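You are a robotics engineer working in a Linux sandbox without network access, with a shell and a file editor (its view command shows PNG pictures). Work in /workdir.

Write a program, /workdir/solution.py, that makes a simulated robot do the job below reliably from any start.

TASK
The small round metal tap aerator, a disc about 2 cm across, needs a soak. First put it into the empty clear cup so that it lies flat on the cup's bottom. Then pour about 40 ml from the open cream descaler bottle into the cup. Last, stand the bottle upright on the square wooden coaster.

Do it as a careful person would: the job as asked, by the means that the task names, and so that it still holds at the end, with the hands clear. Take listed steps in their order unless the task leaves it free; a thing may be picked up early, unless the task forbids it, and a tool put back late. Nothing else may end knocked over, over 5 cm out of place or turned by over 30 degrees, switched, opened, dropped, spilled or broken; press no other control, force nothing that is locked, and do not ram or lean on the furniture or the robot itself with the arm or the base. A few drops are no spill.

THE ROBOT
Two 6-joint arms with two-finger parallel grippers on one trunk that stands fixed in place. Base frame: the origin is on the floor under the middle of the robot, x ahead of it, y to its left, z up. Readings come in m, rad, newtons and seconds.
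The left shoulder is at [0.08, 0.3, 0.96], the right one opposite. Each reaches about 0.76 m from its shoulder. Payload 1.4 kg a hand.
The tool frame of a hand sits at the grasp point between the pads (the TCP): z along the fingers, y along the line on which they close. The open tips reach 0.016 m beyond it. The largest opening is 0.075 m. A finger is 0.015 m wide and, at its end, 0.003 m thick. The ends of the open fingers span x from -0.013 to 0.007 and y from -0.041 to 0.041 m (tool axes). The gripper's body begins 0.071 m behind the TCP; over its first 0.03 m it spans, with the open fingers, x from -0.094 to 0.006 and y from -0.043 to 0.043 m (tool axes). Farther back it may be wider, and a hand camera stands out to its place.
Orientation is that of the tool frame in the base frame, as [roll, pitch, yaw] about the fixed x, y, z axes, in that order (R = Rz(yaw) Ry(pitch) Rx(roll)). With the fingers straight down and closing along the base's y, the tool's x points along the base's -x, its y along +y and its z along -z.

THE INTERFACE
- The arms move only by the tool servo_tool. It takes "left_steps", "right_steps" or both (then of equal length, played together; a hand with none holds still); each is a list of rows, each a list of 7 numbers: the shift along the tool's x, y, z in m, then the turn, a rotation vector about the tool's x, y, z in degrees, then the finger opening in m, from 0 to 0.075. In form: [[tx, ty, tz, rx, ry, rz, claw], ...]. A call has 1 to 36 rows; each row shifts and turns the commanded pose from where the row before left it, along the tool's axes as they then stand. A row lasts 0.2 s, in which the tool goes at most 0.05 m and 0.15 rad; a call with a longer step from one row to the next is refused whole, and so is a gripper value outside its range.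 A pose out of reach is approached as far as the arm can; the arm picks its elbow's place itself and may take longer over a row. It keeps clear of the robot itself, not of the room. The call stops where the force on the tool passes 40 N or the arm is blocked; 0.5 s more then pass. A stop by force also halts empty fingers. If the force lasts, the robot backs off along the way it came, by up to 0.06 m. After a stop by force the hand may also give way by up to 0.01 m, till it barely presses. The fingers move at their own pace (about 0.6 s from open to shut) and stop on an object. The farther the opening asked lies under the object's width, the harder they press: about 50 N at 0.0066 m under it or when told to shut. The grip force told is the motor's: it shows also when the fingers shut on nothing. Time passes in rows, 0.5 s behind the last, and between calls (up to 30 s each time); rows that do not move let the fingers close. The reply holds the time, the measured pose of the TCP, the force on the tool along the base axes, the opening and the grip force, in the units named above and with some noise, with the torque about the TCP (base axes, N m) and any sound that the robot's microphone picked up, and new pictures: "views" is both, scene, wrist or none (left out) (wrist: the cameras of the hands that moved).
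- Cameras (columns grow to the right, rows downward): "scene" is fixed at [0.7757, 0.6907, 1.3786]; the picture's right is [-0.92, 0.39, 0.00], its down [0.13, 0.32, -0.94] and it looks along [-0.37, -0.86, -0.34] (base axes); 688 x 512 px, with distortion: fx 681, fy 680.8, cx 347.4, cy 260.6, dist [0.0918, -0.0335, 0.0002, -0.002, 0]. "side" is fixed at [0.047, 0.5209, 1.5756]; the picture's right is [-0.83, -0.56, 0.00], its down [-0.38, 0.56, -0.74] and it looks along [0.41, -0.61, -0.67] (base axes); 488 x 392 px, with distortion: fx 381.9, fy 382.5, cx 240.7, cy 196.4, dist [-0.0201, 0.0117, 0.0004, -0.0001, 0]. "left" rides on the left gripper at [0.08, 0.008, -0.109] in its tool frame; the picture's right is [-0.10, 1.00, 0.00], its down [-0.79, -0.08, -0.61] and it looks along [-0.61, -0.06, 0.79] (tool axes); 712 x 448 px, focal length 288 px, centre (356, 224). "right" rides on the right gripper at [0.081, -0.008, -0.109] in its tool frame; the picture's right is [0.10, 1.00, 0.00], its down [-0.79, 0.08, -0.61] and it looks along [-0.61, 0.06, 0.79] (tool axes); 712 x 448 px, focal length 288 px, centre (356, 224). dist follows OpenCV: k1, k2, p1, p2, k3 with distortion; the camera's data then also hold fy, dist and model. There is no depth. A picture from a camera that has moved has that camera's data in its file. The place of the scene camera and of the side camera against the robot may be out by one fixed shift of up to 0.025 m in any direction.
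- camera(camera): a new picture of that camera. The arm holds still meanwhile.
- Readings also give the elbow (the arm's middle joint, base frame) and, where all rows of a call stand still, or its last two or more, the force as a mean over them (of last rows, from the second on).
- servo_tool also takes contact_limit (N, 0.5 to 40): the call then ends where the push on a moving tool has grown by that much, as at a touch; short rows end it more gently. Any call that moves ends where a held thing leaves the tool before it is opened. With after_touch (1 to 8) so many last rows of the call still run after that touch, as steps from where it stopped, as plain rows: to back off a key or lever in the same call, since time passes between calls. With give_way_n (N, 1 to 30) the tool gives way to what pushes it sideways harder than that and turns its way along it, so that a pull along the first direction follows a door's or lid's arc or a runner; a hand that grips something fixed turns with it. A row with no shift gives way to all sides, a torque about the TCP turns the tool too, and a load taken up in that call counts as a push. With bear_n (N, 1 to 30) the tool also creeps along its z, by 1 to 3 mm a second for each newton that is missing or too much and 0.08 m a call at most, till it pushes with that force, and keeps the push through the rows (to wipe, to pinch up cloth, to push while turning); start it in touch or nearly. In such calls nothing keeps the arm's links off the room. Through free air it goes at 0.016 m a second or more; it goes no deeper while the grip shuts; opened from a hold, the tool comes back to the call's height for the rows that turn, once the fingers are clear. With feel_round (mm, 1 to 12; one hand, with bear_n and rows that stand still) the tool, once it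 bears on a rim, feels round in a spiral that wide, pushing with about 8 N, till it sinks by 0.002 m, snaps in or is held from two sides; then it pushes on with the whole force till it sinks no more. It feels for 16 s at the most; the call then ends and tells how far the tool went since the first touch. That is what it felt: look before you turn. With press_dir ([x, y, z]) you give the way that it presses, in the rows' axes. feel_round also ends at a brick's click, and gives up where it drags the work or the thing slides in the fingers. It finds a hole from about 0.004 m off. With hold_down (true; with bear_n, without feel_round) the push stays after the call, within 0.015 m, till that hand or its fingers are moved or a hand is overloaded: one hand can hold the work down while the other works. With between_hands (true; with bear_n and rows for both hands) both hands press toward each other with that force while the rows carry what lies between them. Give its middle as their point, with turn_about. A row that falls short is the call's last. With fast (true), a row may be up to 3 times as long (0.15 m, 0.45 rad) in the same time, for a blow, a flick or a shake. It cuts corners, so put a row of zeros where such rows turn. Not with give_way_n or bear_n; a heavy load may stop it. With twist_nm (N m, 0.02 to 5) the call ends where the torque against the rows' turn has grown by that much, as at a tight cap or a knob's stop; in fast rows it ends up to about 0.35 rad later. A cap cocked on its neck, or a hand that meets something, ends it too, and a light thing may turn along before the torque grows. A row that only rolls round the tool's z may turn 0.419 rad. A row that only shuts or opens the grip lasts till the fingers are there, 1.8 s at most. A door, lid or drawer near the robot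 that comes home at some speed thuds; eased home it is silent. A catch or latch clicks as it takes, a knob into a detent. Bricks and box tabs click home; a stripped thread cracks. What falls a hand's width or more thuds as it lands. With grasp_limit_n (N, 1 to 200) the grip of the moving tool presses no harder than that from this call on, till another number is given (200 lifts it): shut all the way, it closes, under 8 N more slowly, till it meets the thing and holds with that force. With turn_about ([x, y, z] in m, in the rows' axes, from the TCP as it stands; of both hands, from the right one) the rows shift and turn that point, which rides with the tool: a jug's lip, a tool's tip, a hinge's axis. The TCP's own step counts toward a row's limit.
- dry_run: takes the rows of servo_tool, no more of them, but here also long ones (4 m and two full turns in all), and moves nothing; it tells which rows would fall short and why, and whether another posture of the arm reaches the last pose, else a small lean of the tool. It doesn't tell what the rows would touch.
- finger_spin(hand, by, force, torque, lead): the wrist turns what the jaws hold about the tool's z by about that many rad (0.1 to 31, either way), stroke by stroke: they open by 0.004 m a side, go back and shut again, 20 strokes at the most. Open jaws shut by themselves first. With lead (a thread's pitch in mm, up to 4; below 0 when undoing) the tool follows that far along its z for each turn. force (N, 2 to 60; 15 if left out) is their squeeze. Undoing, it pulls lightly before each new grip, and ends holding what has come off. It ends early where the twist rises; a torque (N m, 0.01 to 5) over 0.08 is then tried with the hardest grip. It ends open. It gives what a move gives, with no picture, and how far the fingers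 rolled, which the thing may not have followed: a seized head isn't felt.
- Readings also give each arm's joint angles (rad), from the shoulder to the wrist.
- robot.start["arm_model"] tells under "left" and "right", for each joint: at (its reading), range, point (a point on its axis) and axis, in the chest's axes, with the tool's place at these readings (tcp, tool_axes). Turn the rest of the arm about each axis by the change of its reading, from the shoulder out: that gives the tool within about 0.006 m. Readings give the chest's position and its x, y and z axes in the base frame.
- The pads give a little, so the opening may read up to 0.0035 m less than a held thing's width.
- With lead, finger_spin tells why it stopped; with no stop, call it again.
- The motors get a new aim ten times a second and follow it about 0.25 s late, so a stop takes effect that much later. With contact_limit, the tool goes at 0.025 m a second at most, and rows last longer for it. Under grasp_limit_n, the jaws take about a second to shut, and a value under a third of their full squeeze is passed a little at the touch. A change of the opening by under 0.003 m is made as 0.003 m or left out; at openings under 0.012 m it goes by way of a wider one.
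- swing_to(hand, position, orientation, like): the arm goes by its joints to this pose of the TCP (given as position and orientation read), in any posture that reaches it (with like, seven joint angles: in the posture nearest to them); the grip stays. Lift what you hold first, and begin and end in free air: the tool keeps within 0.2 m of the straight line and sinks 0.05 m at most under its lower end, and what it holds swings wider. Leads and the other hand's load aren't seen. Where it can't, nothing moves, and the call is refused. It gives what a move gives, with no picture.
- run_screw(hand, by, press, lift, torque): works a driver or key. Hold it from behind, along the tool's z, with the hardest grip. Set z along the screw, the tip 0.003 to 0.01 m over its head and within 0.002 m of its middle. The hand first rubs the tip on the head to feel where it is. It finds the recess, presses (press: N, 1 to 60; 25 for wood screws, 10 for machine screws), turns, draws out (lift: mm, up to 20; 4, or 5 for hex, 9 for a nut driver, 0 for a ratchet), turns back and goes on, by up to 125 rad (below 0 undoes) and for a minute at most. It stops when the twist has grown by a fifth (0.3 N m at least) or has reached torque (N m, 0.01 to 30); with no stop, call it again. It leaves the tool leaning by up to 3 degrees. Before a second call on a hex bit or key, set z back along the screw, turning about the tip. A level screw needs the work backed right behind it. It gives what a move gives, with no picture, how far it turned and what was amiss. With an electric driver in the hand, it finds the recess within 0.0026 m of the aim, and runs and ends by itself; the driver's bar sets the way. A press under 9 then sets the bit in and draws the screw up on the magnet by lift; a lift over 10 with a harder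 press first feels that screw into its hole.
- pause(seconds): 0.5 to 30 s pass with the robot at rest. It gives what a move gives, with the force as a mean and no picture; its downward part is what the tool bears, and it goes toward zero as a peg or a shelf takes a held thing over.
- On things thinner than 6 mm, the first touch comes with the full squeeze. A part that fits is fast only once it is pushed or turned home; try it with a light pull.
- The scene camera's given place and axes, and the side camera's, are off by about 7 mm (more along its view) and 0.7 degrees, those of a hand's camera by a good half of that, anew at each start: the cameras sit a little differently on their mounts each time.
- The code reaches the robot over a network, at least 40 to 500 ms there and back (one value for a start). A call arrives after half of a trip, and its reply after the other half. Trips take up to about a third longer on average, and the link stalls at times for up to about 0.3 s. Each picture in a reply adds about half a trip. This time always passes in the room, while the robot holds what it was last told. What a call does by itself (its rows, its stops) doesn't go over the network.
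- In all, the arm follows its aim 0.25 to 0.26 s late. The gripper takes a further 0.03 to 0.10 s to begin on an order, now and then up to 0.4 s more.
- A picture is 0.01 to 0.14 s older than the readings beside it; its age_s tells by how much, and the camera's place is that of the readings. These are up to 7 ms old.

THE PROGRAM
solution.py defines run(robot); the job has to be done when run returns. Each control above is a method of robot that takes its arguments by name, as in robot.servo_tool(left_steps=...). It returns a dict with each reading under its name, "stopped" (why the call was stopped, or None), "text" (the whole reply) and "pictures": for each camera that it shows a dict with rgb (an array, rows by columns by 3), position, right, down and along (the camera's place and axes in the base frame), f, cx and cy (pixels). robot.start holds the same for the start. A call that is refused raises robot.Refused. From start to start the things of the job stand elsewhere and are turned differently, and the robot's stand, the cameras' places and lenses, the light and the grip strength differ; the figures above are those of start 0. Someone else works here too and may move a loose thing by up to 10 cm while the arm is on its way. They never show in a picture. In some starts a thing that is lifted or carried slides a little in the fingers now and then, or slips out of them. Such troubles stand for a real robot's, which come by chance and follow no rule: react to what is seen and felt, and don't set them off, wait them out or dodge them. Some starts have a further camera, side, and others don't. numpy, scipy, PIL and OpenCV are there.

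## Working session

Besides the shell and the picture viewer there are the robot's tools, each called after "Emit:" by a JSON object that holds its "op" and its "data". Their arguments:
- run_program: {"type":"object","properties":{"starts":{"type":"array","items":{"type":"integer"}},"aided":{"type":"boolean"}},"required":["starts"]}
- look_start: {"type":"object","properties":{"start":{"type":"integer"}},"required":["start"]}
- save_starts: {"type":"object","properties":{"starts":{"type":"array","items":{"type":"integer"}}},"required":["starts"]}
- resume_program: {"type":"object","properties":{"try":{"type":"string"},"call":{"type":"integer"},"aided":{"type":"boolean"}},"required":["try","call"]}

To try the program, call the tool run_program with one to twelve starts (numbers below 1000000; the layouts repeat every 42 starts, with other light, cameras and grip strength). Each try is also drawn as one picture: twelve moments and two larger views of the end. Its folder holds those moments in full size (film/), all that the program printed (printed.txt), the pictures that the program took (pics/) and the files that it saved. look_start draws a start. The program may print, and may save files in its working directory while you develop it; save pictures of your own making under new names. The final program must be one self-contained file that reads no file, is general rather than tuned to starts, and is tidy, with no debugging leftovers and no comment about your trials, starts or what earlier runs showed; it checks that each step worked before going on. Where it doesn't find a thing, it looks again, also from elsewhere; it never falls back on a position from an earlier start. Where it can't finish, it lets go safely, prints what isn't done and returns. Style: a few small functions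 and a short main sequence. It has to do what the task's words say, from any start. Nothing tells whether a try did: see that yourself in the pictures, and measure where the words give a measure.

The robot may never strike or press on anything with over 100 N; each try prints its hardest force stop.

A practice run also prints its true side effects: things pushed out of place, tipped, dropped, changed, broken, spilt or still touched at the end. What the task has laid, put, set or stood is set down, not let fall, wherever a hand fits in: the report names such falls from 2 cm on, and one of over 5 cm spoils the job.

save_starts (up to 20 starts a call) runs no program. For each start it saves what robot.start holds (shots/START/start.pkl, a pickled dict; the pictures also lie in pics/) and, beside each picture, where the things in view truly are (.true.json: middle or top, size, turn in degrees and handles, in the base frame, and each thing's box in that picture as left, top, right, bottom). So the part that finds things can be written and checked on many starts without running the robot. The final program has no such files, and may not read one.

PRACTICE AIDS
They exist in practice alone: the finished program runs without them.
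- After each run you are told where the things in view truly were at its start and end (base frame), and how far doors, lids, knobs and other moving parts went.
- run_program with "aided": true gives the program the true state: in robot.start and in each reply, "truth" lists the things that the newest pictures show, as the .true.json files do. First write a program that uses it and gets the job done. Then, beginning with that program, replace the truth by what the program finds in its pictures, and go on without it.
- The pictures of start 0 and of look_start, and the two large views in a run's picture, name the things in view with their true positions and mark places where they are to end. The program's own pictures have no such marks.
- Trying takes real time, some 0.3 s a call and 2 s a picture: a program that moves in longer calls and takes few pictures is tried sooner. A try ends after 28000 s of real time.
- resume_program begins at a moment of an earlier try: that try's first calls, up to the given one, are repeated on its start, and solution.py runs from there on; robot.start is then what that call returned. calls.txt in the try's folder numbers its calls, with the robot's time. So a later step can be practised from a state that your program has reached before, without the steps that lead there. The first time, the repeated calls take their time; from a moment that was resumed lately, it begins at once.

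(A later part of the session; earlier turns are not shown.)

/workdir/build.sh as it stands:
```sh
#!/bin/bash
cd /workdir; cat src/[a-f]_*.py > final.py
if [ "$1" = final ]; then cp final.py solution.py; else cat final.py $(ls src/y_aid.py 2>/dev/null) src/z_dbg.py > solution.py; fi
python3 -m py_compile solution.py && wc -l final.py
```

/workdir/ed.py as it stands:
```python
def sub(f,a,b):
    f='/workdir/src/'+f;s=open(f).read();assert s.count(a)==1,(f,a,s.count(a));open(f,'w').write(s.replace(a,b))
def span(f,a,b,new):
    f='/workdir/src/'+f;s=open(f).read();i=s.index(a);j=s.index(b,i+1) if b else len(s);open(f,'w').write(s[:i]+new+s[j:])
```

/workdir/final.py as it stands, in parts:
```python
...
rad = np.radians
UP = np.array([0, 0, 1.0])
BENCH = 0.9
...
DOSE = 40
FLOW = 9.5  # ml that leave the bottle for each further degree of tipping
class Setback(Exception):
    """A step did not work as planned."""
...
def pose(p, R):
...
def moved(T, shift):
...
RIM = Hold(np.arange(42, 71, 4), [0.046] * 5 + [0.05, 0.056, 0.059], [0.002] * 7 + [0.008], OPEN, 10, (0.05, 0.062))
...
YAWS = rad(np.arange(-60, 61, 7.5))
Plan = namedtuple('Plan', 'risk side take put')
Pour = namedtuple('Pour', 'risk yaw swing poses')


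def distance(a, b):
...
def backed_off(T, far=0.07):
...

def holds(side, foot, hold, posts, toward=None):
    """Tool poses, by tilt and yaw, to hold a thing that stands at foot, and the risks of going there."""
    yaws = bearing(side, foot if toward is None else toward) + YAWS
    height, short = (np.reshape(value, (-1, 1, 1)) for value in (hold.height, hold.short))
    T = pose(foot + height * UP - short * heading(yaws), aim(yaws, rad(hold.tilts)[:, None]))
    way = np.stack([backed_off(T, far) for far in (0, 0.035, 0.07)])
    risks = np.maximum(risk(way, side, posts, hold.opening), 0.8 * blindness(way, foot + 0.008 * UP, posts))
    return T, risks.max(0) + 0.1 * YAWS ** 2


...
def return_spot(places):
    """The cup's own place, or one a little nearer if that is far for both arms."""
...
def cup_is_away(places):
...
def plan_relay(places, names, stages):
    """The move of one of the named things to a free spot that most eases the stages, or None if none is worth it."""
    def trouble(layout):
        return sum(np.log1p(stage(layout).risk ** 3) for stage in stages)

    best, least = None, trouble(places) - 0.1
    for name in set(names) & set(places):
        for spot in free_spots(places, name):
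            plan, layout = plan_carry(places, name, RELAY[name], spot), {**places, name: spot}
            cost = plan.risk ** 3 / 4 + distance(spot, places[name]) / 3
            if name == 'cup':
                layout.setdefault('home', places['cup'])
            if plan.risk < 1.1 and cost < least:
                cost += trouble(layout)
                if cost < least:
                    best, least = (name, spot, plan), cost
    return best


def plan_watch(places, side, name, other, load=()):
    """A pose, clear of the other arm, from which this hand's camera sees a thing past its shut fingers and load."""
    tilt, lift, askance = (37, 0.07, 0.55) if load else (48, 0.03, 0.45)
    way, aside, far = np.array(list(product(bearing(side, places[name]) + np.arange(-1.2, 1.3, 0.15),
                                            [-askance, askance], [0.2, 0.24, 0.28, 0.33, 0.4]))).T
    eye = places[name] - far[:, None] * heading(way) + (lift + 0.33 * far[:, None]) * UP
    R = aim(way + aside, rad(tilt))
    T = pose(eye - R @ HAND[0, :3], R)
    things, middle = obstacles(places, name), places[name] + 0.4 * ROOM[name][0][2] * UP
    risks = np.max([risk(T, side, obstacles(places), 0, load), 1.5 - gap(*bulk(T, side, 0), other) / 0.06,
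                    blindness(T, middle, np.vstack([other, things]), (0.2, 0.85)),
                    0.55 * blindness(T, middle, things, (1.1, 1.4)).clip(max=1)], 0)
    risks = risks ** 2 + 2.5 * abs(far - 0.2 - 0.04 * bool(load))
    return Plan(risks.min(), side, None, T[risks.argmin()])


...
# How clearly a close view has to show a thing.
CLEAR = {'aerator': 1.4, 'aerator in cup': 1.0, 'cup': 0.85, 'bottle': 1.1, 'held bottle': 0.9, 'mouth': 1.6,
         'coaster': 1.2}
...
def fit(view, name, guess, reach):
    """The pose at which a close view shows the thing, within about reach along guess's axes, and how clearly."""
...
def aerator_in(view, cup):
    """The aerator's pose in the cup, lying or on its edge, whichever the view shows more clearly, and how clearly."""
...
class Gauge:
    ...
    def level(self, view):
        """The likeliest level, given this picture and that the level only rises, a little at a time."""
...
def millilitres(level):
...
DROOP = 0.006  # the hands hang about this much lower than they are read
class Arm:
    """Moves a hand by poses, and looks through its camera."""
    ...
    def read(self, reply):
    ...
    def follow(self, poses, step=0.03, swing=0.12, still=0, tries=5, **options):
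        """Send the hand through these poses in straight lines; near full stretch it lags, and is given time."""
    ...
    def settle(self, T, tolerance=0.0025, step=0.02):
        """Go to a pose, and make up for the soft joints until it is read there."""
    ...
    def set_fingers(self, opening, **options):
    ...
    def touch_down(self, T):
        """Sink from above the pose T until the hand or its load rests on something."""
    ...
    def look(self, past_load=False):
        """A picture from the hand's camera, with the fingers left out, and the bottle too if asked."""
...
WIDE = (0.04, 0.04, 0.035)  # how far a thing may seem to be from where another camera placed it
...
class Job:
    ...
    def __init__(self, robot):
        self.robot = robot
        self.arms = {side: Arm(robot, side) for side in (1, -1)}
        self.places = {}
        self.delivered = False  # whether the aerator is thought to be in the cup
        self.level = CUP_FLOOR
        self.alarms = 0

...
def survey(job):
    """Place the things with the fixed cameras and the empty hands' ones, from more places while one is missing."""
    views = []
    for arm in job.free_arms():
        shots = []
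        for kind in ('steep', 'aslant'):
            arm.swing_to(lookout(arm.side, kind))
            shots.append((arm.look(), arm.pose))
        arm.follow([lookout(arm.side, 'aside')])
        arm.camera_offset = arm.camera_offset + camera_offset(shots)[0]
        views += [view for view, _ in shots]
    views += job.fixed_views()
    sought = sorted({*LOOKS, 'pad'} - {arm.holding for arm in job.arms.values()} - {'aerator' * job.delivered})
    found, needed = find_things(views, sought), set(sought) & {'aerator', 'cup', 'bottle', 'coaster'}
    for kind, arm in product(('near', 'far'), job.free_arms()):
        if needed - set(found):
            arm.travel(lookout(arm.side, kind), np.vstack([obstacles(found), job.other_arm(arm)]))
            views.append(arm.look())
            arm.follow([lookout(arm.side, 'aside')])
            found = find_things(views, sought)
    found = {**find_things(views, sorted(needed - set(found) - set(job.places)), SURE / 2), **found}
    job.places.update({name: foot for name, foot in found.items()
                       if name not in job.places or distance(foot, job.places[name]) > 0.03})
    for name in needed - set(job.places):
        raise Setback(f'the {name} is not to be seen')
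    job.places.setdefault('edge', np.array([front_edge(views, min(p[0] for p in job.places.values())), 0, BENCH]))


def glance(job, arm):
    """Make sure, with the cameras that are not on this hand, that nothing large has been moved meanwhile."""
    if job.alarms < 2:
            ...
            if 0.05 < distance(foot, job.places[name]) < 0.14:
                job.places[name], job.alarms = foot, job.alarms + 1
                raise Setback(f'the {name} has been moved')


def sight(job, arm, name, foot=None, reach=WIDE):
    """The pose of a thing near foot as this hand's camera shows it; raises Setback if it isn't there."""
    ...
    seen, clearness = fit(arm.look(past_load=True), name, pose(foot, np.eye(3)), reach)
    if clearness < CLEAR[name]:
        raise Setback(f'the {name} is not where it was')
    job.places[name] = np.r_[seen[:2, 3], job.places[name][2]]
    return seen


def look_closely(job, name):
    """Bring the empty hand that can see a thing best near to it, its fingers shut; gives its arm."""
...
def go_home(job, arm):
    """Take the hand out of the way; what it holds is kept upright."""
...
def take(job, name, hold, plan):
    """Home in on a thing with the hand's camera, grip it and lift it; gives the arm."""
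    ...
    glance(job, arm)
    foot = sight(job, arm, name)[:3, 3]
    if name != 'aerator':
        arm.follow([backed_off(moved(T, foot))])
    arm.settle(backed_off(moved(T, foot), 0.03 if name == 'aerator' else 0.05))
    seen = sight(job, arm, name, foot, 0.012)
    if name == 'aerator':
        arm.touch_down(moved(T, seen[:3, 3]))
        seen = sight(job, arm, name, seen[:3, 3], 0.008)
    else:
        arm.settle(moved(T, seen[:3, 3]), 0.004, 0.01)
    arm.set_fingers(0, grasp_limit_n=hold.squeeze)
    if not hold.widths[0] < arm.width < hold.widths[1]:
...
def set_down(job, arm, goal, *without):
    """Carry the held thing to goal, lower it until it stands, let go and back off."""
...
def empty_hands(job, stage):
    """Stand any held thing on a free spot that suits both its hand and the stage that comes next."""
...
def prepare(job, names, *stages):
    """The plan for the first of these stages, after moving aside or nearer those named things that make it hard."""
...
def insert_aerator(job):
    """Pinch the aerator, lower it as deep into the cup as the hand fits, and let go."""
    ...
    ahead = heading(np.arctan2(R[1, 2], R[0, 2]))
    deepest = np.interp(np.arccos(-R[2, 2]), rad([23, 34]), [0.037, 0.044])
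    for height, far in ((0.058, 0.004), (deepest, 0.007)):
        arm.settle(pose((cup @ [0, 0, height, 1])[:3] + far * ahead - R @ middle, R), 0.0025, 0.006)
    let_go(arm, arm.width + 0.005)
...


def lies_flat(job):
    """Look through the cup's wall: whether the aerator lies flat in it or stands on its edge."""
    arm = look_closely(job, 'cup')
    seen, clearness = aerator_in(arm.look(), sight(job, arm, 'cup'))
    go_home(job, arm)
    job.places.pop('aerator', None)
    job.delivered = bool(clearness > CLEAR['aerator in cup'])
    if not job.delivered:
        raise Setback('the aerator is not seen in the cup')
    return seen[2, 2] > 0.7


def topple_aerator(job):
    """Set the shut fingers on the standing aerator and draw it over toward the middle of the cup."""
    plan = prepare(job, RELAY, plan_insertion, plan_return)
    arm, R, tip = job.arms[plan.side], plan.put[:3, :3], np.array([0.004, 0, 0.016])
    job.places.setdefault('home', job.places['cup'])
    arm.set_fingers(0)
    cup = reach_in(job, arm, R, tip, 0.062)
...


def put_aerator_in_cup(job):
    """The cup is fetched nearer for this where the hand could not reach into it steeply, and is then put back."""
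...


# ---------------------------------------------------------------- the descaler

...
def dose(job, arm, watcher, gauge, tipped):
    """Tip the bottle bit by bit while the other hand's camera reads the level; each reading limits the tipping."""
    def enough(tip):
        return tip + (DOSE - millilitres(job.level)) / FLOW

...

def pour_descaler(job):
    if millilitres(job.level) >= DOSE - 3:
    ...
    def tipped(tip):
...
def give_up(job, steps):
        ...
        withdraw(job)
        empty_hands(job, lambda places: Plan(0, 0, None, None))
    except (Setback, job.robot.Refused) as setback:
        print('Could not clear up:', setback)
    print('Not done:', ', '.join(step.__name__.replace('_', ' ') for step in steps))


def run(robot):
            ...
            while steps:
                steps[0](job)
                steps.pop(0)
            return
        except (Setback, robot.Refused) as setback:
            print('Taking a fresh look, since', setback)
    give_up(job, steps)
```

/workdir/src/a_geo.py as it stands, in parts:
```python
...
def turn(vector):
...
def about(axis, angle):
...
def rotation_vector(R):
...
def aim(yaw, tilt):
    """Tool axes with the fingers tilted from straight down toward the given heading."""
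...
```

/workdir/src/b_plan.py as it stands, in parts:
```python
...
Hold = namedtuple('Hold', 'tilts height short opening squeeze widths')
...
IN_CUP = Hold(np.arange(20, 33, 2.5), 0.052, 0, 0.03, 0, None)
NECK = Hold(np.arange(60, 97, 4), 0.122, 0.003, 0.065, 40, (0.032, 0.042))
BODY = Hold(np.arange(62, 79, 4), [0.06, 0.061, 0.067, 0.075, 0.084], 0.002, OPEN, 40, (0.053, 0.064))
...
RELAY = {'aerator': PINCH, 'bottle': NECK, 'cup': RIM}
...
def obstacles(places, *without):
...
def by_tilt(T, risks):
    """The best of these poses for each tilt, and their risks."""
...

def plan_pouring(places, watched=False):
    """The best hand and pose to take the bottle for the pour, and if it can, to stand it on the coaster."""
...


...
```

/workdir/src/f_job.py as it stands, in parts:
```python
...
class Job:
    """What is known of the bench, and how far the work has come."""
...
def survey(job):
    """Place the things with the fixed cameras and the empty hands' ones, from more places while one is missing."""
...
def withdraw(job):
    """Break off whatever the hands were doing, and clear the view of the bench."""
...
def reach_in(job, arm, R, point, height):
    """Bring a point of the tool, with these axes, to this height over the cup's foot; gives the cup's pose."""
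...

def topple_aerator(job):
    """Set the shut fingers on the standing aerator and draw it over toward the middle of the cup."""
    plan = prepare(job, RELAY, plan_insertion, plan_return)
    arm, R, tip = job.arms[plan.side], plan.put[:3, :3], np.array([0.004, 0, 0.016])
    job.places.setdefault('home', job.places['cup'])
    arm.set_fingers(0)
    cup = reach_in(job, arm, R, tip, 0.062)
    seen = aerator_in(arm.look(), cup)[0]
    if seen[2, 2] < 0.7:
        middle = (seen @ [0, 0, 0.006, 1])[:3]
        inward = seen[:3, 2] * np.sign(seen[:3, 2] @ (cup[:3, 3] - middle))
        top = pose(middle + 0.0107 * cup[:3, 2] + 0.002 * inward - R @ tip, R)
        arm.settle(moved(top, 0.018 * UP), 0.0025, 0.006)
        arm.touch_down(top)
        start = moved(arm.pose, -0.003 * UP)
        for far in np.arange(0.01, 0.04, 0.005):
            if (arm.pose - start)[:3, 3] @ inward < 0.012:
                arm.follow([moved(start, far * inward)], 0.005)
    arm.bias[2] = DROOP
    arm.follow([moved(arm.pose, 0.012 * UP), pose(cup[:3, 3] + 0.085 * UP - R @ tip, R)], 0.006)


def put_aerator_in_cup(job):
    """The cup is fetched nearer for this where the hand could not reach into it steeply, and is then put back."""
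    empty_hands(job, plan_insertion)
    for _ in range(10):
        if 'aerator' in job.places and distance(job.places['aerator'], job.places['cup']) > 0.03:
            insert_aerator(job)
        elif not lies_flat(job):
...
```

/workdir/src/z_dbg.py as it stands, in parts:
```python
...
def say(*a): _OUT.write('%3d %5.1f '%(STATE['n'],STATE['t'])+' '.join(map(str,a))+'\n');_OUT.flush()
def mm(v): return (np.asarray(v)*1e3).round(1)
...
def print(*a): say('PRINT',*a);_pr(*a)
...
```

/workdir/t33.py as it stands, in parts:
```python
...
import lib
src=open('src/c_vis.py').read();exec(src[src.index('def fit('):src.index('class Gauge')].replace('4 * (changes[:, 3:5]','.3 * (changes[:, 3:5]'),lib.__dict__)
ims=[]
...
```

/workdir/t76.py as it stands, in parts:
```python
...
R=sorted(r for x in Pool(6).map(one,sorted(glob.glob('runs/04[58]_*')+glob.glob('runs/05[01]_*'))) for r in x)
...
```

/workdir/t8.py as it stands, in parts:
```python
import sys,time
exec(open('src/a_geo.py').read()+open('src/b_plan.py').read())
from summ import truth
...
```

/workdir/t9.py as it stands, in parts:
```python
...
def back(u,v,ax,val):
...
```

```bash
cd /workdir; cp -r src src_bak_2135; cat > fix1.py <<'E'
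from ed import *
# release
sub('f_job.py','''    deepest = np.interp(np.arccos(-R[2, 2]), rad([23, 34]), [0.037, 0.044])
    for height, far in ((0.058, 0.004), (deepest, 0.007)):
''','''    deepest, far = (np.interp(np.arccos(-R[2, 2]), rad([22, 33]), ends) for ends in ([0.037, 0.04], [0.001, 0.003]))
    for height in (0.058, deepest):
''')
# shunned poses
sub('b_plan.py','''Pour = namedtuple('Pour', 'risk yaw swing poses')
''','''Pour = namedtuple('Pour', 'risk yaw swing poses')
shunned = []  # tool poses at which the step in hand has gone wrong
''')
sub('b_plan.py','''def holds(side, foot''','''def ill_luck(T):
    """A cost for tool poses like the shunned ones, so that a thing is next seen or taken from elsewhere."""
    unlike = [(distance(T[..., :3, 3], S[:3, 3]) / 0.1) ** 2 + (((T - S)[..., :3, 1] / 0.3) ** 2).sum(-1)
              for S in shunned]
    return 0.2 * np.sqrt(np.exp(-np.array(unlike)).sum(0))


def holds(side, foot''')
sub('b_plan.py','return T, risks.max(0) + 0.1 * YAWS ** 2','return T, risks.max(0) + 0.1 * YAWS ** 2 + ill_luck(T)')
sub('b_plan.py','risks = risks ** 2 + 2.5 * abs(far - 0.2 - 0.04 * bool(load))','risks = risks ** 2 + 2.5 * abs(far - 0.2 - 0.04 * bool(load)) + 2 * ill_luck(T)')
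sub('b_plan.py','cost = plan.risk ** 3 / 4 +','cost = 0.6 * plan.risk ** 6 +')
# trust
sub('f_job.py','''        self.places = {}
''','''        self.places = {}
        self.sighted = set()  # the things whose places are known from close by
''')
sub('f_job.py','''    job.places.update({name: foot for name, foot in found.items()
                       if name not in job.places or distance(foot, job.places[name]) > 0.03})
    for name in needed - set(job.places):
''','''    for name, foot in found.items():
        if name not in job.places or distance(foot, job.places[name]) > (0.07 if name in job.sighted else 0.03):
            job.places[name] = foot
    for name in needed - set(job.places) - {'aerator'}:  # the aerator may be in the cup
''')
sub('f_job.py','''                job.places[name], job.alarms = foot, job.alarms + 1
''','''                job.places[name], job.alarms = foot, job.alarms + 1
                job.sighted.discard(name)
''')
sub('f_job.py','''def sight(job, arm, name, foot=None, reach=WIDE):''','''def sight(job, arm, name, foot=None, reach=WIDE, strictness=1):''')
sub('f_job.py','''    if clearness < CLEAR[name]:
        raise Setback(f'the {name} is not where it was')
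''','''    if clearness < strictness * CLEAR[name]:
        job.sighted.discard(name)
        raise Setback(f'the {name} is not where it was')
    job.sighted.add(name)
''')
sub('f_job.py','''    if name != 'aerator':
        arm.follow([backed_off(moved(T, foot))])
    arm.settle(backed_off(moved(T, foot), 0.03 if name == 'aerator' else 0.05))
    seen = sight(job, arm, name, foot, 0.012)
    if name == 'aerator':
        arm.touch_down(moved(T, seen[:3, 3]))
        seen = sight(job, arm, name, seen[:3, 3], 0.008)
    else:
        arm.settle(moved(T, seen[:3, 3]), 0.004, 0.01)
''','''    if name == 'aerator':  # from so low down, other things may partly hide it
        arm.settle(backed_off(moved(T, foot), 0.03))
        foot = sight(job, arm, name, foot, 0.012, 0.6)[:3, 3]
        arm.touch_down(moved(T, foot))
        seen = sight(job, arm, name, foot, 0.008, 0.6)
    else:
        arm.follow([backed_off(moved(T, foot))])
        arm.settle(backed_off(moved(T, foot), 0.05))
        seen = sight(job, arm, name, foot, 0.012)
        arm.settle(moved(T, seen[:3, 3]), 0.004, 0.01)
''')
# looking into the cup
span('f_job.py','def lies_flat(job):','def topple_aerator','''def lies_flat(job):
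    """Look through the cup's wall, from several places if need be: whether the aerator lies or stands on its edge."""
    seen, clearness = None, 0
    for _ in range(3):
        arm = look_closely(job, 'cup')
        seen, clearness = max((seen, clearness), aerator_in(arm.look(), sight(job, arm, 'cup')), key=lambda fit: fit[1])
        if clearness > CLEAR['aerator in cup']:
            break
        shunned.append(arm.pose)
    go_home(job, arm)
    job.places.pop('aerator', None)
    job.delivered = bool(clearness > CLEAR['aerator in cup'] - 0.4 * job.delivered)
    if not job.delivered:
        raise Setback('the aerator is not seen in the cup')
    return seen[2, 2] > 0.7


''')
sub('c_vis.py',"'aerator in cup': 1.0","'aerator in cup': 1.5")
# dose
span('f_job.py','    def enough(tip):','def pour_descaler','''    def enough():
        return most + (DOSE - millilitres(job.level)) / FLOW

    tip, most, limit, dry = 60, 60, 98, job.level
    for _ in range(4):
        start = max(job.level + 0.0012, 0.01)
        while True:
            clock, most = arm.clock, max(most, tip)
            arm.follow([tipped(tip)], swing=0.03)
            arm.bias += 0.25 * (tipped(tip) - arm.pose)[:3, 3] * (tip < 75)
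            job.level = gauge.level(watcher.look())
            limit = min(limit, enough() - 0.35) if job.level > start else limit  # a churning surface reads low
            if tip > limit - 0.1 or millilitres(job.level) > DOSE:
                break
            tip = min(tip + min(arm.clock - clock, 1.5) * (0.3 if job.level > dry else 1 if tip > 66 else 2), limit)
        arm.follow([moved(tipped(tip - 10), 0.008 * UP)], swing=0.06)  # the hand sinks as it turns back
        for _ in range(3):
            job.robot.pause(seconds=2.5)
            job.level = gauge.level(watcher.look())
        if millilitres(job.level) >= DOSE - 3:
            return arm.follow([moved(tipped(55), 0.008 * UP)], swing=0.06)
        tip, limit = most - 1.5, min(enough() + 0.1, 98) if job.level > dry + 0.0012 else 98
    raise Setback('too little has come out of the bottle')


''')
# cup back
span('f_job.py','def put_aerator_in_cup','# ---------------------------------------------------------------- the descaler','''def return_cup(job):
    plan = prepare(job, ['bottle'], plan_return, plan_pouring)
    goal = return_spot(job.places)
    set_down(job, take(job, 'cup', RIM, plan), goal)


def put_aerator_in_cup(job):
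    """The cup is fetched nearer for this where the hand could not reach into it steeply, and is then put back."""
    empty_hands(job, plan_insertion)
    for _ in range(8):
        if 'aerator' in job.places and distance(job.places['aerator'], job.places['cup']) > 0.03:
            insert_aerator(job)
        elif not lies_flat(job):
            topple_aerator(job)
        elif cup_is_away(job.places):
            return_cup(job)
        else:
            job.places.pop('home', None)
            return
    raise Setback('the aerator will not lie flat')


''')
sub('f_job.py','''        empty_hands(job, lambda places: Plan(0, 0, None, None))
''','''        empty_hands(job, lambda places: Plan(0, 0, None, None))
        if 'cup' in job.places and cup_is_away(job.places):
            return_cup(job)
''')
sub('f_job.py','''                steps[0](job)
                steps.pop(0)
''','''                steps[0](job)
                steps.pop(0)
                shunned.clear()
''')
sub('f_job.py','''            print('Taking a fresh look, since', setback)
''','''            print('Taking a fresh look, since', setback)
            shunned.extend(arm.pose for arm in job.arms.values() if arm.pose[2, 3] < BENCH + 0.2)
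''')
E
python3 fix1.py; ./build.sh; python3 t75.py; cat t76.py; awk 'length>120' final.py
```

```text
1310 final.py
{'cap': array([0.755, 0.11 ]), 'cup': array([0.525, 0.06 ]), 'bottle': array([ 0.695, -0.125]), 'coaster': array([ 0.555, -0.115]), 'pad': array([0.48 , 0.252]), 'pad end': array([0.48 , 0.288]), 'sprayer': array([ 0.585, -0.35 ]), 'aerator': array([0.61 , 0.045]), 'edge': array([0.4, 0. ])}
[np.float64(1.01), np.float64(0.0), np.float64(0.56)]
aerator (np.float64(0.42), np.float64(0.95), array([0.575, 0.18 ]), array([0.01, 0.  , 0.56]))
aerator (np.float64(0.42), np.float64(0.95), array([0.605, 0.15 ]), array([0.22, 0.  , 0.56]))
bottle (np.float64(0.75), np.float64(0.01), array([ 0.635, -0.03 ]), array([1.  , 0.  , 0.24]))
bottle (np.float64(0.76), np.float64(0.0), array([ 0.665, -0.03 ]), array([1.01, 0.  , 0.28]))
cup (np.float64(0.51), np.float64(0.0), array([0.485, 0.03 ]), array([0.73, 0.  , 0.56]))
cup (np.float64(0.52), np.float64(0.0), array([0.455, 0.   ]), array([0.73, 0.  , 0.56]))
from lib import *
from multiprocessing import Pool
def one(d):
    try: L=pickle.load(open(d+'/log.pkl','rb'))
    except Exception: return []
    out=[]
    for i,e in enumerate(L):
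        if e.get('name')=='aerator' and e['reach']==(.02,.02,.005):
            v=unpack(e['view']);cup=e['guess']@pose(-CUP_FLOOR*UP,np.eye(3));T,c=aerator_in(v,cup);F,cf=fit(v,'aerator',e['guess'],e['reach'])
            t=v.truth.get('aerator',{}).get('tilt',0)
            out.append((abs(t-90)<30,d[5:].replace('_start','s'),i,cf,c,T[2,2]>.7,np.linalg.norm(v.eye-cup[:3,3])))
    return out
R=sorted(r for x in Pool(6).map(one,sorted(glob.glob('runs/04[58]_*')+glob.glob('runs/05[01]_*'))) for r in x)
print('flat truly:',' '.join('%.1f%s'%(r[3],'' if r[5] else '!') for r in sorted(R,key=lambda r:r[3]) if not r[0]))
print([(r[1],r[2],round(r[3],2)) for r in R if not r[0] and r[3]<2])
print('edge truly (flat/best):',' '.join('%.1f/%.1f%s%s'%(r[3],r[4],'!' if r[5] else '','^' if r[6]<.19 else '') for r in R if r[0]))
```

```bash
cd /workdir; (time python3 t8.py) 2>&1 | cut -c1-200
```

```text
 0 [1.69: cup L 74 mm 0.01] INS L 0.00 -41/29 -22/32 RET R 0.00 34/58 0 POU R 0.27 -16/66 pour 0.29 span 0.475 watch 0.23 0.28 coa 0.04 18s
 1 [1.08: aerator R 118 mm 0.36] INS R 0.10 29/29 17/32 POU R 0.30 18/70 pour 0.09 span 0.361 watch 0.20 0.28 coa 0.00 12s
 2 [0.93: cup L 93 mm 0.00] INS R 0.70 83/32 26/32 RET L 0.00 -39/45 0 POU R 0.25 -42/66 pour 0.00 span 0.446 watch 0.14 0.24 coa 0.00 13s
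 3 INS L 0.78 -33/35 -21/32 POU L 0.67 -8/74 pour 0.00 span 0.461 watch 0.40 0.24 coa 0.00 1s
 4 INS L 0.74 -8/40 -24/32 POU R 0.62 20/74 pour 0.01 span 0.480 watch 0.11 0.24 coa 0.00 1s
 5 [0.85: aerator L 78 mm 0.88] INS L 0.26 -15/29 -25/29 POU R 0.42 -6/70 pour 0.01 span 0.471 watch 0.15 0.24 coa 0.02 16s
 6 [2.43: cup R 136 mm 0.01] INS L 0.55 7/29 -33/32 RET R 0.01 12/54 0 POU R 0.60 -38/62 pour 0.16 span 0.465 watch 0.37 0.33 coa 0.00 19s
 7 INS R 0.77 37/40 28/32 POU R 0.49 -18/70 pour 0.14 span 0.344 watch 0.23 0.24 coa 0.30 1s
 8 [3.13: cup L 142 mm 0.13] INS L 0.08 26/27 -16/29 RET L 0.00 -14/58 20 [0.97: bottle R 77 mm 0.00] POU L 0.26 -49/66 pour 0.53 span 0.482 watch 0.50 0.40 coa 0.00 24s
 9 [4.49: cup L 158 mm 0.77] INS L 0.71 -65/35 -28/32 RET L 0.40 -26/66 19 [0.98: bottle R 117 mm 0.14] POU L 0.80 -32/78 pour 0.43 span 0.485 watch 0.33 0.33 coa 0.00 21s
10 [1.79: cup R 81 mm 0.00] INS R 0.72 37/37 22/32 RET L 0.00 -34/54 0 [0.91: bottle L 164 mm 0.00] POU R 0.25 6/66 pour 0.08 span 0.453 watch 0.40 0.24 coa 0.00 15s
11 INS L 0.02 5/25 -39/27 POU L 0.24 -49/66 pour 0.02 span 0.396 watch 0.20 0.28 coa 0.00 1s
12 [1.41: aerator L 197 mm 0.74] INS R 0.54 8/35 29/32 POU R 0.56 20/62 pour 0.15 span 0.380 watch 0.20 0.28 coa 0.00 18s
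13 INS R 0.00 40/20 24/22 POU R 0.24 -6/66 pour 0.09 span 0.342 watch 0.20 0.28 coa 0.00 1s
14 INS L 0.65 -16/29 -21/27 POU L 0.26 -11/66 pour 0.08 span 0.466 watch 0.18 0.24 coa 0.00 1s
15 [2.35: cup L 182 mm 0.13] INS L 0.18 -68/29 -29/32 RET L 0.02 1/54 0 [1.11: bottle R 79 mm 0.00] POU L 0.24 -29/66 pour 0.25 span 0.472 watch 0.50 0.40 coa 0.19 19s
16 [3.97: cup L 194 mm 0.55] [0.87: bottle R 24 mm 0.00] INS L 0.87 -48/32 -33/30 RET L 0.41 -5/62 19 POU L 0.40 -36/70 pour 0.32 span 0.485 watch 0.39 0.33 coa 0.00 51s
17 [1.37: aerator L 158 mm 0.66] INS L 0.13 -6/30 -18/32 POU R 0.40 30/70 pour 0.15 span 0.425 watch 0.11 0.24 coa 0.00 14s
18 [1.15: cup L 46 mm 0.22] INS L 0.22 -20/29 -12/32 RET L 0.12 33/58 0 POU L 0.24 -28/66 pour 0.01 span 0.462 watch 0.50 0.40 coa 0.00 16s
19 [3.34: cup L 171 mm 0.21] INS L 0.69 7/37 -16/32 RET L 0.00 -12/58 20 POU L 0.72 -26/66 pour 0.62 span 0.467 watch 0.50 0.40 coa 1.46 20s
20 [1.86: cup L 34 mm 0.51] [1.42: bottle L 54 mm 0.00] [1.20: cup L 30 mm 0.00] INS L 0.95 -18/40 -12/32 RET L 0.00 -12/45 0 POU L 0.38 -27/70 pour 0.01 span 0.467 watch 0.57 0.40 coa 0.57 17s
21 [4.78: bottle L 138 mm 0.00] [4.78: cup R 193 mm 0.64] [1.27: aerator L 244 mm 0.79] [1.04: cup R 360 mm 0.39] INS R 0.55 25/29 -3/32 RET R 0.59 25/66 20 POU R 0.66 6/74 pour 0.46 span 0.485 watch 
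22 [1.09: cup L 63 mm 0.00] INS L 0.36 -31/27 -23/29 RET L 0.00 -23/42 0 POU R 0.34 17/70 pour 0.14 span 0.463 watch 0.20 0.28 coa 0.01 14s
23 [0.92: cup L 55 mm 0.00] INS L 0.65 -24/37 -32/32 RET L 0.00 -29/42 0 POU R 0.56 16/62 pour 0.07 span 0.477 watch 0.19 0.24 coa 0.00 8s
24 [1.79: aerator L 138 mm 1.07] INS L 0.18 0/32 -28/32 [1.01: bottle R 88 mm 0.12] POU R 0.25 -1/66 pour 0.15 span 0.410 watch 0.13 0.24 coa 0.00 22s
25 [1.60: bottle R 91 mm 0.91] [1.60: cup L 44 mm 0.00] [1.24: aerator L 52 mm 0.85] INS L 0.70 -14/37 -25/32 RET L 0.00 -26/45 0 POU R 0.25 2/66 pour 0.15 span 0.437 watch 0.20 0.28 coa 0.00 48s
26 INS L 0.47 -4/35 -30/32 POU R 0.45 21/70 pour 0.12 span 0.400 watch 0.20 0.28 coa 0.00 1s
27 INS L 0.53 -17/25 -19/32 POU L 0.24 -35/66 pour 0.08 span 0.409 watch 0.20 0.28 coa 0.00 1s
28 [2.50: cup L 98 mm 0.00] INS L 0.63 -46/35 -25/32 RET L 0.00 -23/54 0 POU R 0.79 1/78 pour 0.45 span 0.486 watch 0.21 0.28 coa 0.00 10s
29 [1.65: cup R 61 mm 0.00] INS R 0.15 20/30 19/32 RET R 0.00 19/45 0 POU R 0.25 -39/66 pour 0.12 span 0.449 watch 0.29 0.28 coa 0.00 11s
30 [2.25: cup L 158 mm 0.07] INS L 0.83 -36/20 -32/25 RET L 0.07 -31/58 0 POU R 0.24 15/66 pour 0.15 span 0.445 watch 0.20 0.28 coa 0.00 24s
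31 [3.03: cup L 114 mm 0.00] [1.36: aerator L 223 mm 0.59] INS L 0.15 -8/29 -19/32 RET L 0.00 -20/54 20 [0.87: bottle R 96 mm 0.00] POU L 0.45 -30/70 pour 0.20 span 0.480 watch 0.50 0.40 coa 0.64 54s

real	9m4.866s
user	8m18.309s
sys	0m44.595s
```

```bash
cd /workdir; grep -n -e "aerator_in" -e touch_down -e MOVED -e "prepare" -e "fit#.*cup" runs/051_start52/out.txt | cut -c1-190 | sed -n 1,70p; ls runs/051_start52 runs/024_start2; grep -l "true tilt 9[0-9]\|true tilt 8[0-9]" runs/*/out.txt
```

```text
9: 20  53.5 fit#2 cup 1.39 moved [-10.4  14.7   6.2] lean [-1.6 -3.8] vs truth [ 1.6  8.7 12.2] tilt 0
11: 24  64.8 fit#3 cup 1.29 moved [-1.5 -1.2 -1.2] lean [-1.  -3.6] vs truth [ 0.   7.5 11. ] tilt 0
13: 26  70.1 MOVED cup [0.603, -0.024, 0.93] [0.601, -0.018, 0.93] 0
20: 43  95.3 touch_down (10 calls) right err [ 4.9  2.  -0.6] bias [ 0.2 -1.5 -8.4]
23: 46  99.2 fit#5 cup 1.22 moved [-9.2 -1.1  2.8] lean [-0.9 -3.1] vs truth [-7.   0.6 13.2] tilt 0
26: 48 105.0 prepare (34 calls) risk 0.82 side -1 take [0.556 0.057 0.919] 35/40 put [ 0.566 -0.118  0.952] 19/32
33: 67 143.3 touch_down (9 calls) right err [-0.   0.2 -6.8] bias [ -1.    0.  -10.7]
39: 73 155.9 fit#10 cup 1.27 moved [-0.1 -1.2  7.6] lean [-1.5 -2.2] vs truth [-7.1 -0.6 13.6] tilt 0
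41: 77 162.3 fit#11 cup 1.27 moved [ 4.4  3.2 -0.2] lean [-3.9 -3.8] vs truth [-2.8  2.6 13.5] tilt 0
44: 81 171.1 MOVED aerator [0.579, -0.117, 0.948] [0.585, -0.117, 0.914] 90
50: 87 185.7 fit#12 cup 1.21 moved [ 6.4 -0.5  8.7] lean [-1.6 -4.4] vs truth [ 3.6  2.1 14.7] tilt 0
58: 87 185.7 aerator_in (0 calls) 2.00 upright -0.12 true tilt 90
61: 89 192.8 prepare (0 calls) risk 0.21 side -1 take None put [ 0.577 -0.117  0.952] 19/32
64: 92 203.8 fit#20 cup 1.42 moved [-2.8  3.2  2.7] lean [-2.3 -1.1] vs truth [0.8 5.4 8.7] tilt 0
66: 98 213.7 fit#21 cup 1.41 moved [-0.6 -0.1 -1.2] lean [-0.2 -1.4] vs truth [0.2 5.2 7.6] tilt 0
74: 99 213.7 aerator_in (0 calls) 2.08 upright -0.07 true tilt 90
76:109 233.9 touch_down (5 calls) right err [ 1.4  0.2 -0.1] bias [ 0.1 -2.4 -3.7]
77:113 238.5 MOVED cup [0.573, -0.119, 0.931] [0.569, -0.12, 0.932] 4
78:114 243.0 MOVED aerator [0.578, -0.119, 0.918] [0.576, -0.116, 0.914] 90
79:114 243.0 MOVED cup [0.569, -0.12, 0.932] [0.564, -0.12, 0.93] 0
82:118 249.8 fit#29 cup 1.18 moved [-6.6 -5.   7.5] lean [-0.2 -2.5] vs truth [ 2.7  1.3 13.5] tilt 0
90:118 249.8 aerator_in (0 calls) 1.81 upright 0.07 true tilt 90
93:120 257.1 prepare (0 calls) risk 0.00 side -1 take None put [ 0.567 -0.119  0.952] 19/32
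96:123 266.9 fit#37 cup 1.48 moved [-1.6  4.7  2.3] lean [-2.2 -2.3] vs truth [1.1 6.  8.3] tilt 0
98:126 270.6 fit#38 cup 1.43 moved [-1.   0.5 -1.1] lean [-0.4 -1.7] vs truth [0.1 6.6 7.2] tilt 0
106:127 270.6 aerator_in (0 calls) 2.13 upright -0.06 true tilt 90
108:135 283.9 touch_down (7 calls) right err [ 1.7  0.9 -0.5] bias [ 0.2 -1.1 -8.3]
109:139 288.4 MOVED aerator [0.575, -0.116, 0.916] [0.572, -0.117, 0.919] 56
110:140 293.0 MOVED aerator [0.572, -0.117, 0.919] [0.568, -0.113, 0.914] 90
111:140 293.0 MOVED cup [0.563, -0.119, 0.932] [0.556, -0.119, 0.93] 0
114:144 298.8 fit#46 cup 1.18 moved [-6.2 -4.3 10.4] lean [-2.8 -0.9] vs truth [ 2.   1.3 16.4] tilt 0
122:144 298.8 aerator_in (0 calls) 1.65 upright -0.08 true tilt 90
125:146 305.9 prepare (0 calls) risk 0.00 side -1 take None put [ 0.558 -0.118  0.952] 20/32
128:149 315.7 fit#54 cup 1.44 moved [-0.2  5.1  1.9] lean [-2.6 -1.9] vs truth [1.8 6.4 7.9] tilt 0
130:153 319.6 fit#55 cup 1.41 moved [-1.9 -0.3 -0.5] lean [-0.2 -1.4] vs truth [-0.1  6.   7.4] tilt 0
138:154 319.6 aerator_in (0 calls) 2.06 upright -0.07 true tilt 90
140:163 332.1 touch_down (7 calls) right err [ 2.6  1.4 -0.6] bias [-0.6  0.  -9.7]
141:169 342.6 MOVED aerator [0.563, -0.113, 0.919] [0.553, -0.113, 0.914] 90
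142:169 342.6 MOVED cup [0.554, -0.117, 0.932] [0.544, -0.118, 0.93] 0
145:173 348.2 fit#63 cup 1.22 moved [-9.8 -4.4 10.1] lean [-3.  -1.3] vs truth [ 2.1  0.6 16.1] tilt 0
153:173 348.2 aerator_in (0 calls) 2.05 upright -0.13 true tilt 90
156:175 355.2 prepare (0 calls) risk 0.00 side -1 take None put [ 0.546 -0.117  0.952] 20/30
159:178 365.0 fit#71 cup 1.51 moved [-1.7  4.6  2.3] lean [-0.9 -2.9] vs truth [0.5 5.3 8.3] tilt 0
161:183 369.8 fit#72 cup 1.45 moved [ 0.1  0.3 -1.3] lean [-0.4 -1.6] vs truth [0.5 5.6 7. ] tilt 0
169:184 369.8 aerator_in (0 calls) 2.05 upright -0.05 true tilt 90
171:193 382.3 touch_down (7 calls) right err [ 1.3  0.6 -1.9] bias [ 0.6 -0.7 -7.3]
172:198 391.4 MOVED cup [0.544, -0.119, 0.931] [0.538, -0.122, 0.93] 0
175:202 397.4 fit#80 cup 1.09 moved [-2.7 -5.1  9.7] lean [-4.  -1.6] vs truth [ 3.8  4.5 15.7] tilt 0
183:202 397.4 aerator_in (0 calls) 1.91 upright -0.16 true tilt 90
186:204 404.6 prepare (0 calls) risk 0.00 side -1 take None put [ 0.542 -0.117  0.952] 20/29
189:207 414.6 fit#88 cup 1.53 moved [-3.2  1.2  2.9] lean [-1.4 -3.2] vs truth [0.6 5.8 8.9] tilt 0
191:213 420.2 fit#89 cup 1.56 moved [ 0.4 -0.2 -1.9] lean [-2.3 -2.3] vs truth [0.9 5.6 7. ] tilt 0
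199:214 420.2 aerator_in (0 calls) 2.20 upright -0.08 true tilt 90
201:224 433.6 touch_down (8 calls) right err [ 1.4  0.4 -1.2] bias [  0.4  -1.6 -10.1]
202:230 444.1 MOVED aerator [0.543, -0.121, 0.918] [0.539, -0.124, 0.914] 90
203:230 444.1 MOVED cup [0.537, -0.124, 0.932] [0.53, -0.127, 0.93] 0
206:234 449.3 fit#97 cup 1.36 moved [-11.4  -0.1  -2.8] lean [-2.7 -1.5] vs truth [-2.5 10.5  3.2] tilt 0
214:234 449.3 aerator_in (0 calls) 2.26 upright -0.09 true tilt 90
217:236 457.4 prepare (0 calls) risk 0.00 side -1 take None put [ 0.527 -0.117  0.952] 21/27
220:239 467.1 fit#105 cup 1.52 moved [ 2.5 -6.   3.1] lean [-2.2 -2.7] vs truth [0.  4.5 9.1] tilt 0
222:243 470.9 fit#106 cup 1.56 moved [ 0.3 -2.4 -1.3] lean [-2.3 -0.5] vs truth [0.3 2.1 7.9] tilt 0
230:244 470.9 aerator_in (0 calls) 2.17 upright -0.08 true tilt 90
232:254 484.8 touch_down (9 calls) right err [ 1.6  0.8 -2.6] bias [  0.8  -2.  -13.5]
233:260 495.2 MOVED aerator [0.536, -0.128, 0.918] [0.534, -0.13, 0.914] 90
234:260 495.2 MOVED cup [0.53, -0.129, 0.932] [0.523, -0.134, 0.93] 0
237:264 501.0 fit#114 cup 1.23 moved [-11.8   1.8  -2.2] lean [-2.3 -1.7] vs truth [-4.5 10.9  3.8] tilt 0
245:264 501.0 aerator_in (0 calls) 1.99 upright -0.08 true tilt 90
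248:266 509.0 prepare (0 calls) risk 0.00 side -1 take None put [ 0.519 -0.123  0.952] 21/25
251:269 518.8 fit#122 cup 1.47 moved [ 3.9 -5.9  1.6] lean [-2.  -1.5] vs truth [-0.6  4.9  7.6] tilt 0
253:273 522.6 fit#123 cup 1.44 moved [ 0.2 -1.6  0.9] lean [-3.2 -2. ] vs truth [-0.3  3.4  8.4] tilt 0
runs/024_start2:
calls.txt
film
film.png
log.pkl
out.txt
pics
printed.txt
solution.py

runs/051_start52:
calls.txt
film
film.png
log.pkl
out.txt
pics
printed.txt
solution.py
runs/050_start2/out.txt
runs/051_start23/out.txt
runs/051_start52/out.txt
```

```bash
cd /workdir; grep -n -e "aerator_in" -e touch_down -e MOVED -e "prepare" -e "fit#.*cup" -e PRINT runs/051_start52/out.txt | cut -c1-170 | sed -n 71,100p; sed -n '274,296p' runs/051_start52/calls.txt | cut -c1-260
```

```text
261:274 522.6 aerator_in (0 calls) 2.07 upright -0.11 true tilt 90
263:284 536.1 touch_down (9 calls) right err [ 0.6 -0.1 -5.9] bias [ 1.2 -1.3 -9.1]
264:290 543.2 MOVED aerator [0.531, -0.133, 0.917] [0.527, -0.137, 0.917] 62
265:290 543.2 MOVED cup [0.523, -0.136, 0.931] [0.519, -0.14, 0.931] 2
266:291 548.1 MOVED cup [0.519, -0.14, 0.931] [0.513, -0.143, 0.93] 0
269:295 554.3 fit#131 cup 1.26 moved [-13.5  -1.2  -2.3] lean [-4.4 -2.9] vs truth [-3.8 11.2  3.7] tilt 0
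277:295 554.3 aerator_in (0 calls) 2.02 upright -0.08 true tilt 90
280:297 562.4 prepare (0 calls) risk 0.00 side -1 take None put [ 0.509 -0.132  0.952] 20/25
283:300 571.8 fit#139 cup 1.43 moved [ 5.2 -5.   0.6] lean [-1.5 -3.4] vs truth [1.4 6.2 6.6] tilt 0
285:304 575.6 fit#140 cup 1.53 moved [ 0.6 -2.8 -1.2] lean [-2.3 -2.6] vs truth [2.  3.4 5.5] tilt 0
293:305 575.6 aerator_in (0 calls) 1.97 upright -0.04 true tilt 90
295:315 589.0 touch_down (8 calls) right err [ 1.2  0.2 -4.4] bias [ 0.8 -0.9 -7.5]
296:317 591.3 MOVED aerator [0.531, -0.137, 0.914] [0.527, -0.138, 0.916] 69
297:320 594.8 MOVED aerator [0.526, -0.139, 0.917] [0.521, -0.142, 0.917] 63
298:320 594.8 MOVED cup [0.517, -0.143, 0.931] [0.512, -0.146, 0.931] 3
301:325 604.7 fit#148 cup 1.33 moved [-8.1  5.9 -2.2] lean [-3.4 -3.1] vs truth [-4.1 14.4  3.8] tilt 0
309:325 604.7 aerator_in (0 calls) 2.03 upright -0.10 true tilt 90
312:327 612.6 prepare (0 calls) risk 0.01 side -1 take None put [ 0.507 -0.134  0.952] 20/22
315:330 622.5 fit#156 cup 1.45 moved [ 3.1 -9.1  1.9] lean [-2.1 -1.9] vs truth [-0.9  5.2  7.9] tilt 0
317:335 627.3 fit#157 cup 1.48 moved [ 0.9 -2.3 -2.5] lean [-1.1 -1.5] vs truth [-0.   2.9  5.4] tilt 0
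325:336 627.3 aerator_in (0 calls) 1.82 upright 1.00 true tilt 90
326:337 632.1 PRINT Taking a fresh look, since the aerator will not lie flat
341:362 693.2 fit#167 cup 0.68 moved [ -4.8  20.9 -16.5] lean [-0.9 -1.5] vs truth [ 24.2 -21.1 -10.5] tilt 0
342:362 693.2 PRINT Taking a fresh look, since the cup is not where it was
356:387 755.3 fit#170 cup 0.76 moved [ -4.6  21.3 -15.4] lean [-1.4 -0.5] vs truth [ 24.4 -20.7  -9.4] tilt 0
357:387 755.3 PRINT Taking a fresh look, since the cup is not where it was
371:412 818.0 fit#173 cup 0.78 moved [ -2.4  20.1 -16.4] lean [-3.4  0.2] vs truth [ 26.6 -21.9 -10.4] tilt 0
372:412 818.0 PRINT Taking a fresh look, since the cup is not where it was
386:437 879.5 fit#176 cup 0.80 moved [ -6.3  22.2 -12.9] lean [-4.   1.7] vs truth [ 22.7 -19.8  -6.9] tilt 0
387:437 879.5 PRINT Taking a fresh look, since the cup is not where it was
274 523.4 s camera
275 526.0 s servo_tool
276 527.0 s servo_tool
277 528.1 s servo_tool
278 529.3 s servo_tool
279 530.4 s servo_tool
280 531.5 s servo_tool
281 532.7 s servo_tool
282 533.8 s servo_tool
283 535.0 s servo_tool
284 536.1 s servo_tool
285 537.5 s servo_tool
286 538.6 s servo_tool
287 539.7 s servo_tool
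288 540.9 s servo_tool
289 542.1 s servo_tool
290 543.2 s servo_tool
291 548.1 s servo_tool
292 549.9 s servo_tool
293 554.3 s servo_tool
294 554.6 s camera
295 554.9 s camera
296 560.3 s servo_tool
```

```bash
cd /workdir; cat > fix2.py <<'E'
from ed import *
sub('b_plan.py','''NECK = Hold(''','''POKE = Hold(np.arange(14, 29, 2), 0.04, 0, 0, 0, None)
NECK = Hold(''')
sub('b_plan.py','''def plan_pouring(''','''def plan_toppling(places):
    """The hand and pose that reach most steeply into the cup."""
    plans = []
    for side in (1, -1):
        put, risks = by_tilt(*holds(side, places['cup'], POKE, obstacles(places, 'aerator', 'cup')))
        risks += 0.08 * (POKE.tilts - POKE.tilts[0])
        plans.append(Plan(risks.min(), side, None, put[risks.argmin()]))
    return min(plans, key=lambda plan: plan.risk)


def plan_pouring(''')
span('f_job.py','def topple_aerator','def return_cup','''def topple_aerator(job):
    """Set the shut fingers on the standing aerator and draw it over toward the middle of the cup."""
    plan = prepare(job, RELAY, plan_toppling, plan_return)
    arm, steepest, tip = job.arms[plan.side], plan.put[:3, :3], np.array([0.0065, 0, 0.0155])
    R = steepest @ about([0, 1, 0], min(np.arccos(-steepest[2, 2]) - rad(24), 0))
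    job.places.setdefault('home', job.places['cup'])
    arm.set_fingers(0)
    cup = reach_in(job, arm, R, tip, 0.062)
    seen = aerator_in(arm.look(), cup)[0]
    if seen[2, 2] < 0.7:
        middle = (seen @ [0, 0, 0.006, 1])[:3]
        inward = seen[:3, 2] * np.sign(seen[:3, 2] @ (cup[:3, 3] - middle))
        top = middle + 0.0107 * cup[:3, 2] + 0.002 * inward
        arm.settle(pose(top + 0.018 * UP - R @ tip, R), 0.0025, 0.006)
        arm.touch_down(pose(top - R @ tip, R))
        top = (arm.pose @ np.r_[tip, 1])[:3]
        swing = rotation_vector(steepest @ R.T)  # the fingers turn about the rim, so as not to push it
        swing = np.cross(inward, UP) * rad(8) if swing @ np.cross(inward, UP) <= 0 else swing
        for far in np.arange(0.005, 0.03, 0.004):
            if ((arm.pose @ np.r_[tip, 1])[:3] - top) @ inward < 0.016:
                S = turn(swing * min(far / 0.016, 1)) @ R
                arm.follow([pose(top + far * inward - 0.2 * far * UP - S @ tip, S)], 0.005)
                note(arm, cup, tip)
    arm.bias[2] = DROOP
    arm.follow([moved(arm.pose, 0.012 * UP), pose(cup[:3, 3] + 0.085 * UP - R @ tip, R)], 0.006)


''')
E
python3 fix2.py; cat > src/y_aid.py <<'E'

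def note(arm,cup,tip):
    M=np.linalg.inv(cup)@arm.pose;yaw=np.arctan2(M[1,2],M[0,2]);A=about(UP,-yaw);c,a=TRUTH['cup'],TRUTH.get('aerator',{'centre':[0,0,0],'tilt':0})
    say('NOTE tip',mm(A@(M@np.r_[tip,1])[:3]),'tilt %.1f'%np.degrees(np.arccos(-M[2,2])),'aer',mm(A@(np.subtract(a['centre'],c['centre'])+.03*UP)),a['tilt'],'cup',c['centre'],c['tilt'])
_td=Arm.touch_down
def td(s,T):
    _td(s,T)
    if LAST.get('cup') is not None and not s.holding: note(s,LAST['cup'],np.array([0.0065,0,0.0155]))
Arm.touch_down=td
LAST={}
_ai=aerator_in
def aerator_in(view,cup):
    r=_ai(view,cup);LAST['cup']=cup;M=np.linalg.inv(cup)@r[0];c,a=TRUTH['cup'],TRUTH.get('aerator',{'centre':[0,0,0],'tilt':0})
    say('NOTE seen',mm((M@[0,0,.006,1])[:3]),M[:3,2].round(2),'true',mm(np.subtract(a['centre'],c['centre'])+.03*UP),a.get('yaw'));return r
def run(robot):
    job=Job(robot);job.delivered=True;job.alarms=2
    job.robot.start['pictures']={'scene':1}
    for arm in job.arms.values(): arm.opening=arm.width
    withdraw(job);survey(job)
    for _ in range(3):
        topple_aerator(job)
        if lies_flat(job): print('flat');return
    print('still on edge')
E
./build.sh; python3 -c "
exec(open('src/a_geo.py').read())
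R=aim(0,rad(14));S=R@about([0,1,0],rad(14)-rad(24));print(np.degrees(np.arccos(-S[2,2])), rotation_vector(R@S.T), np.cross([-1,0,0],UP))"; grep -n -e "aerator_in" -e "let_go" runs/051_start23/out.txt runs/024_start2/out.txt runs/050_start2/out.txt | cut -c1-200 | head -20
```

```text
1326 final.py
24.000000000000004 [0.         0.17453293 0.        ] [ 0.  1. -0.]
runs/051_start23/out.txt:100:208 530.4 let_go (1 calls) {'aerator': ([0.604, 0.152, 0.906], 0, -86.0), 'cup': ([0.513, 0.077, 0.93], 0, 29.0), 'bottle': ([0.688, -0.118, 0.965], 0, 173.0)}
runs/051_start23/out.txt:125:245 591.4 let_go (1 calls) {'aerator': ([0.51, 0.077, 0.914], 90, 140.0), 'cup': ([0.514, 0.075, 0.93], 0, 28.0), 'bottle': ([0.688, -0.118, 0.965], 0, 173.0)}
runs/051_start23/out.txt:137:251 603.1 aerator_in (0 calls) 1.03 upright -0.06 true tilt 90
runs/051_start23/out.txt:153:261 626.1 aerator_in (0 calls) 1.45 upright 0.05 true tilt 90
runs/051_start23/out.txt:167:280 654.3 aerator_in (0 calls) 0.93 upright -0.03 true tilt 90
runs/051_start23/out.txt:249:398 937.5 aerator_in (0 calls) 1.68 upright 0.03 true tilt 90
runs/051_start23/out.txt:265:408 961.1 aerator_in (0 calls) 1.33 upright 0.04 true tilt 90
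runs/051_start23/out.txt:282:430 992.9 aerator_in (0 calls) 1.02 upright 1.00 true tilt 90
runs/051_start23/out.txt:346:519 1148.1 let_go (1 calls) {'aerator': ([0.501, 0.091, 0.914], 90, -38.0), 'cup': ([0.51, 0.086, 0.93], 0, 27.0), 'bottle': ([0.565, -0.109, 0.977], 0, 170.0)}
runs/050_start2/out.txt:19: 23 175.4 aerator_in (0 calls) 1.69 upright 0.05 true tilt 90
runs/050_start2/out.txt:35: 34 199.7 aerator_in (0 calls) 1.40 upright 0.02 true tilt 90
runs/050_start2/out.txt:48: 51 230.1 aerator_in (0 calls) 1.85 upright 0.00 true tilt 90
runs/050_start2/out.txt:64: 60 250.4 aerator_in (0 calls) 1.31 upright 0.00 true tilt 90
runs/050_start2/out.txt:77: 77 280.8 aerator_in (0 calls) 1.74 upright 0.06 true tilt 90
runs/050_start2/out.txt:93: 86 301.4 aerator_in (0 calls) 0.82 upright 0.02 true tilt 90
runs/050_start2/out.txt:106:104 332.8 aerator_in (0 calls) 1.77 upright 0.01 true tilt 90
runs/050_start2/out.txt:122:113 353.4 aerator_in (0 calls) 1.43 upright -0.04 true tilt 90
runs/050_start2/out.txt:136:133 386.5 aerator_in (0 calls) 1.87 upright -0.05 true tilt 90
runs/050_start2/out.txt:152:143 407.1 aerator_in (0 calls) 1.17 upright -0.03 true tilt 90
runs/050_start2/out.txt:168:162 438.1 aerator_in (0 calls) 1.64 upright 0.08 true tilt 90
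```

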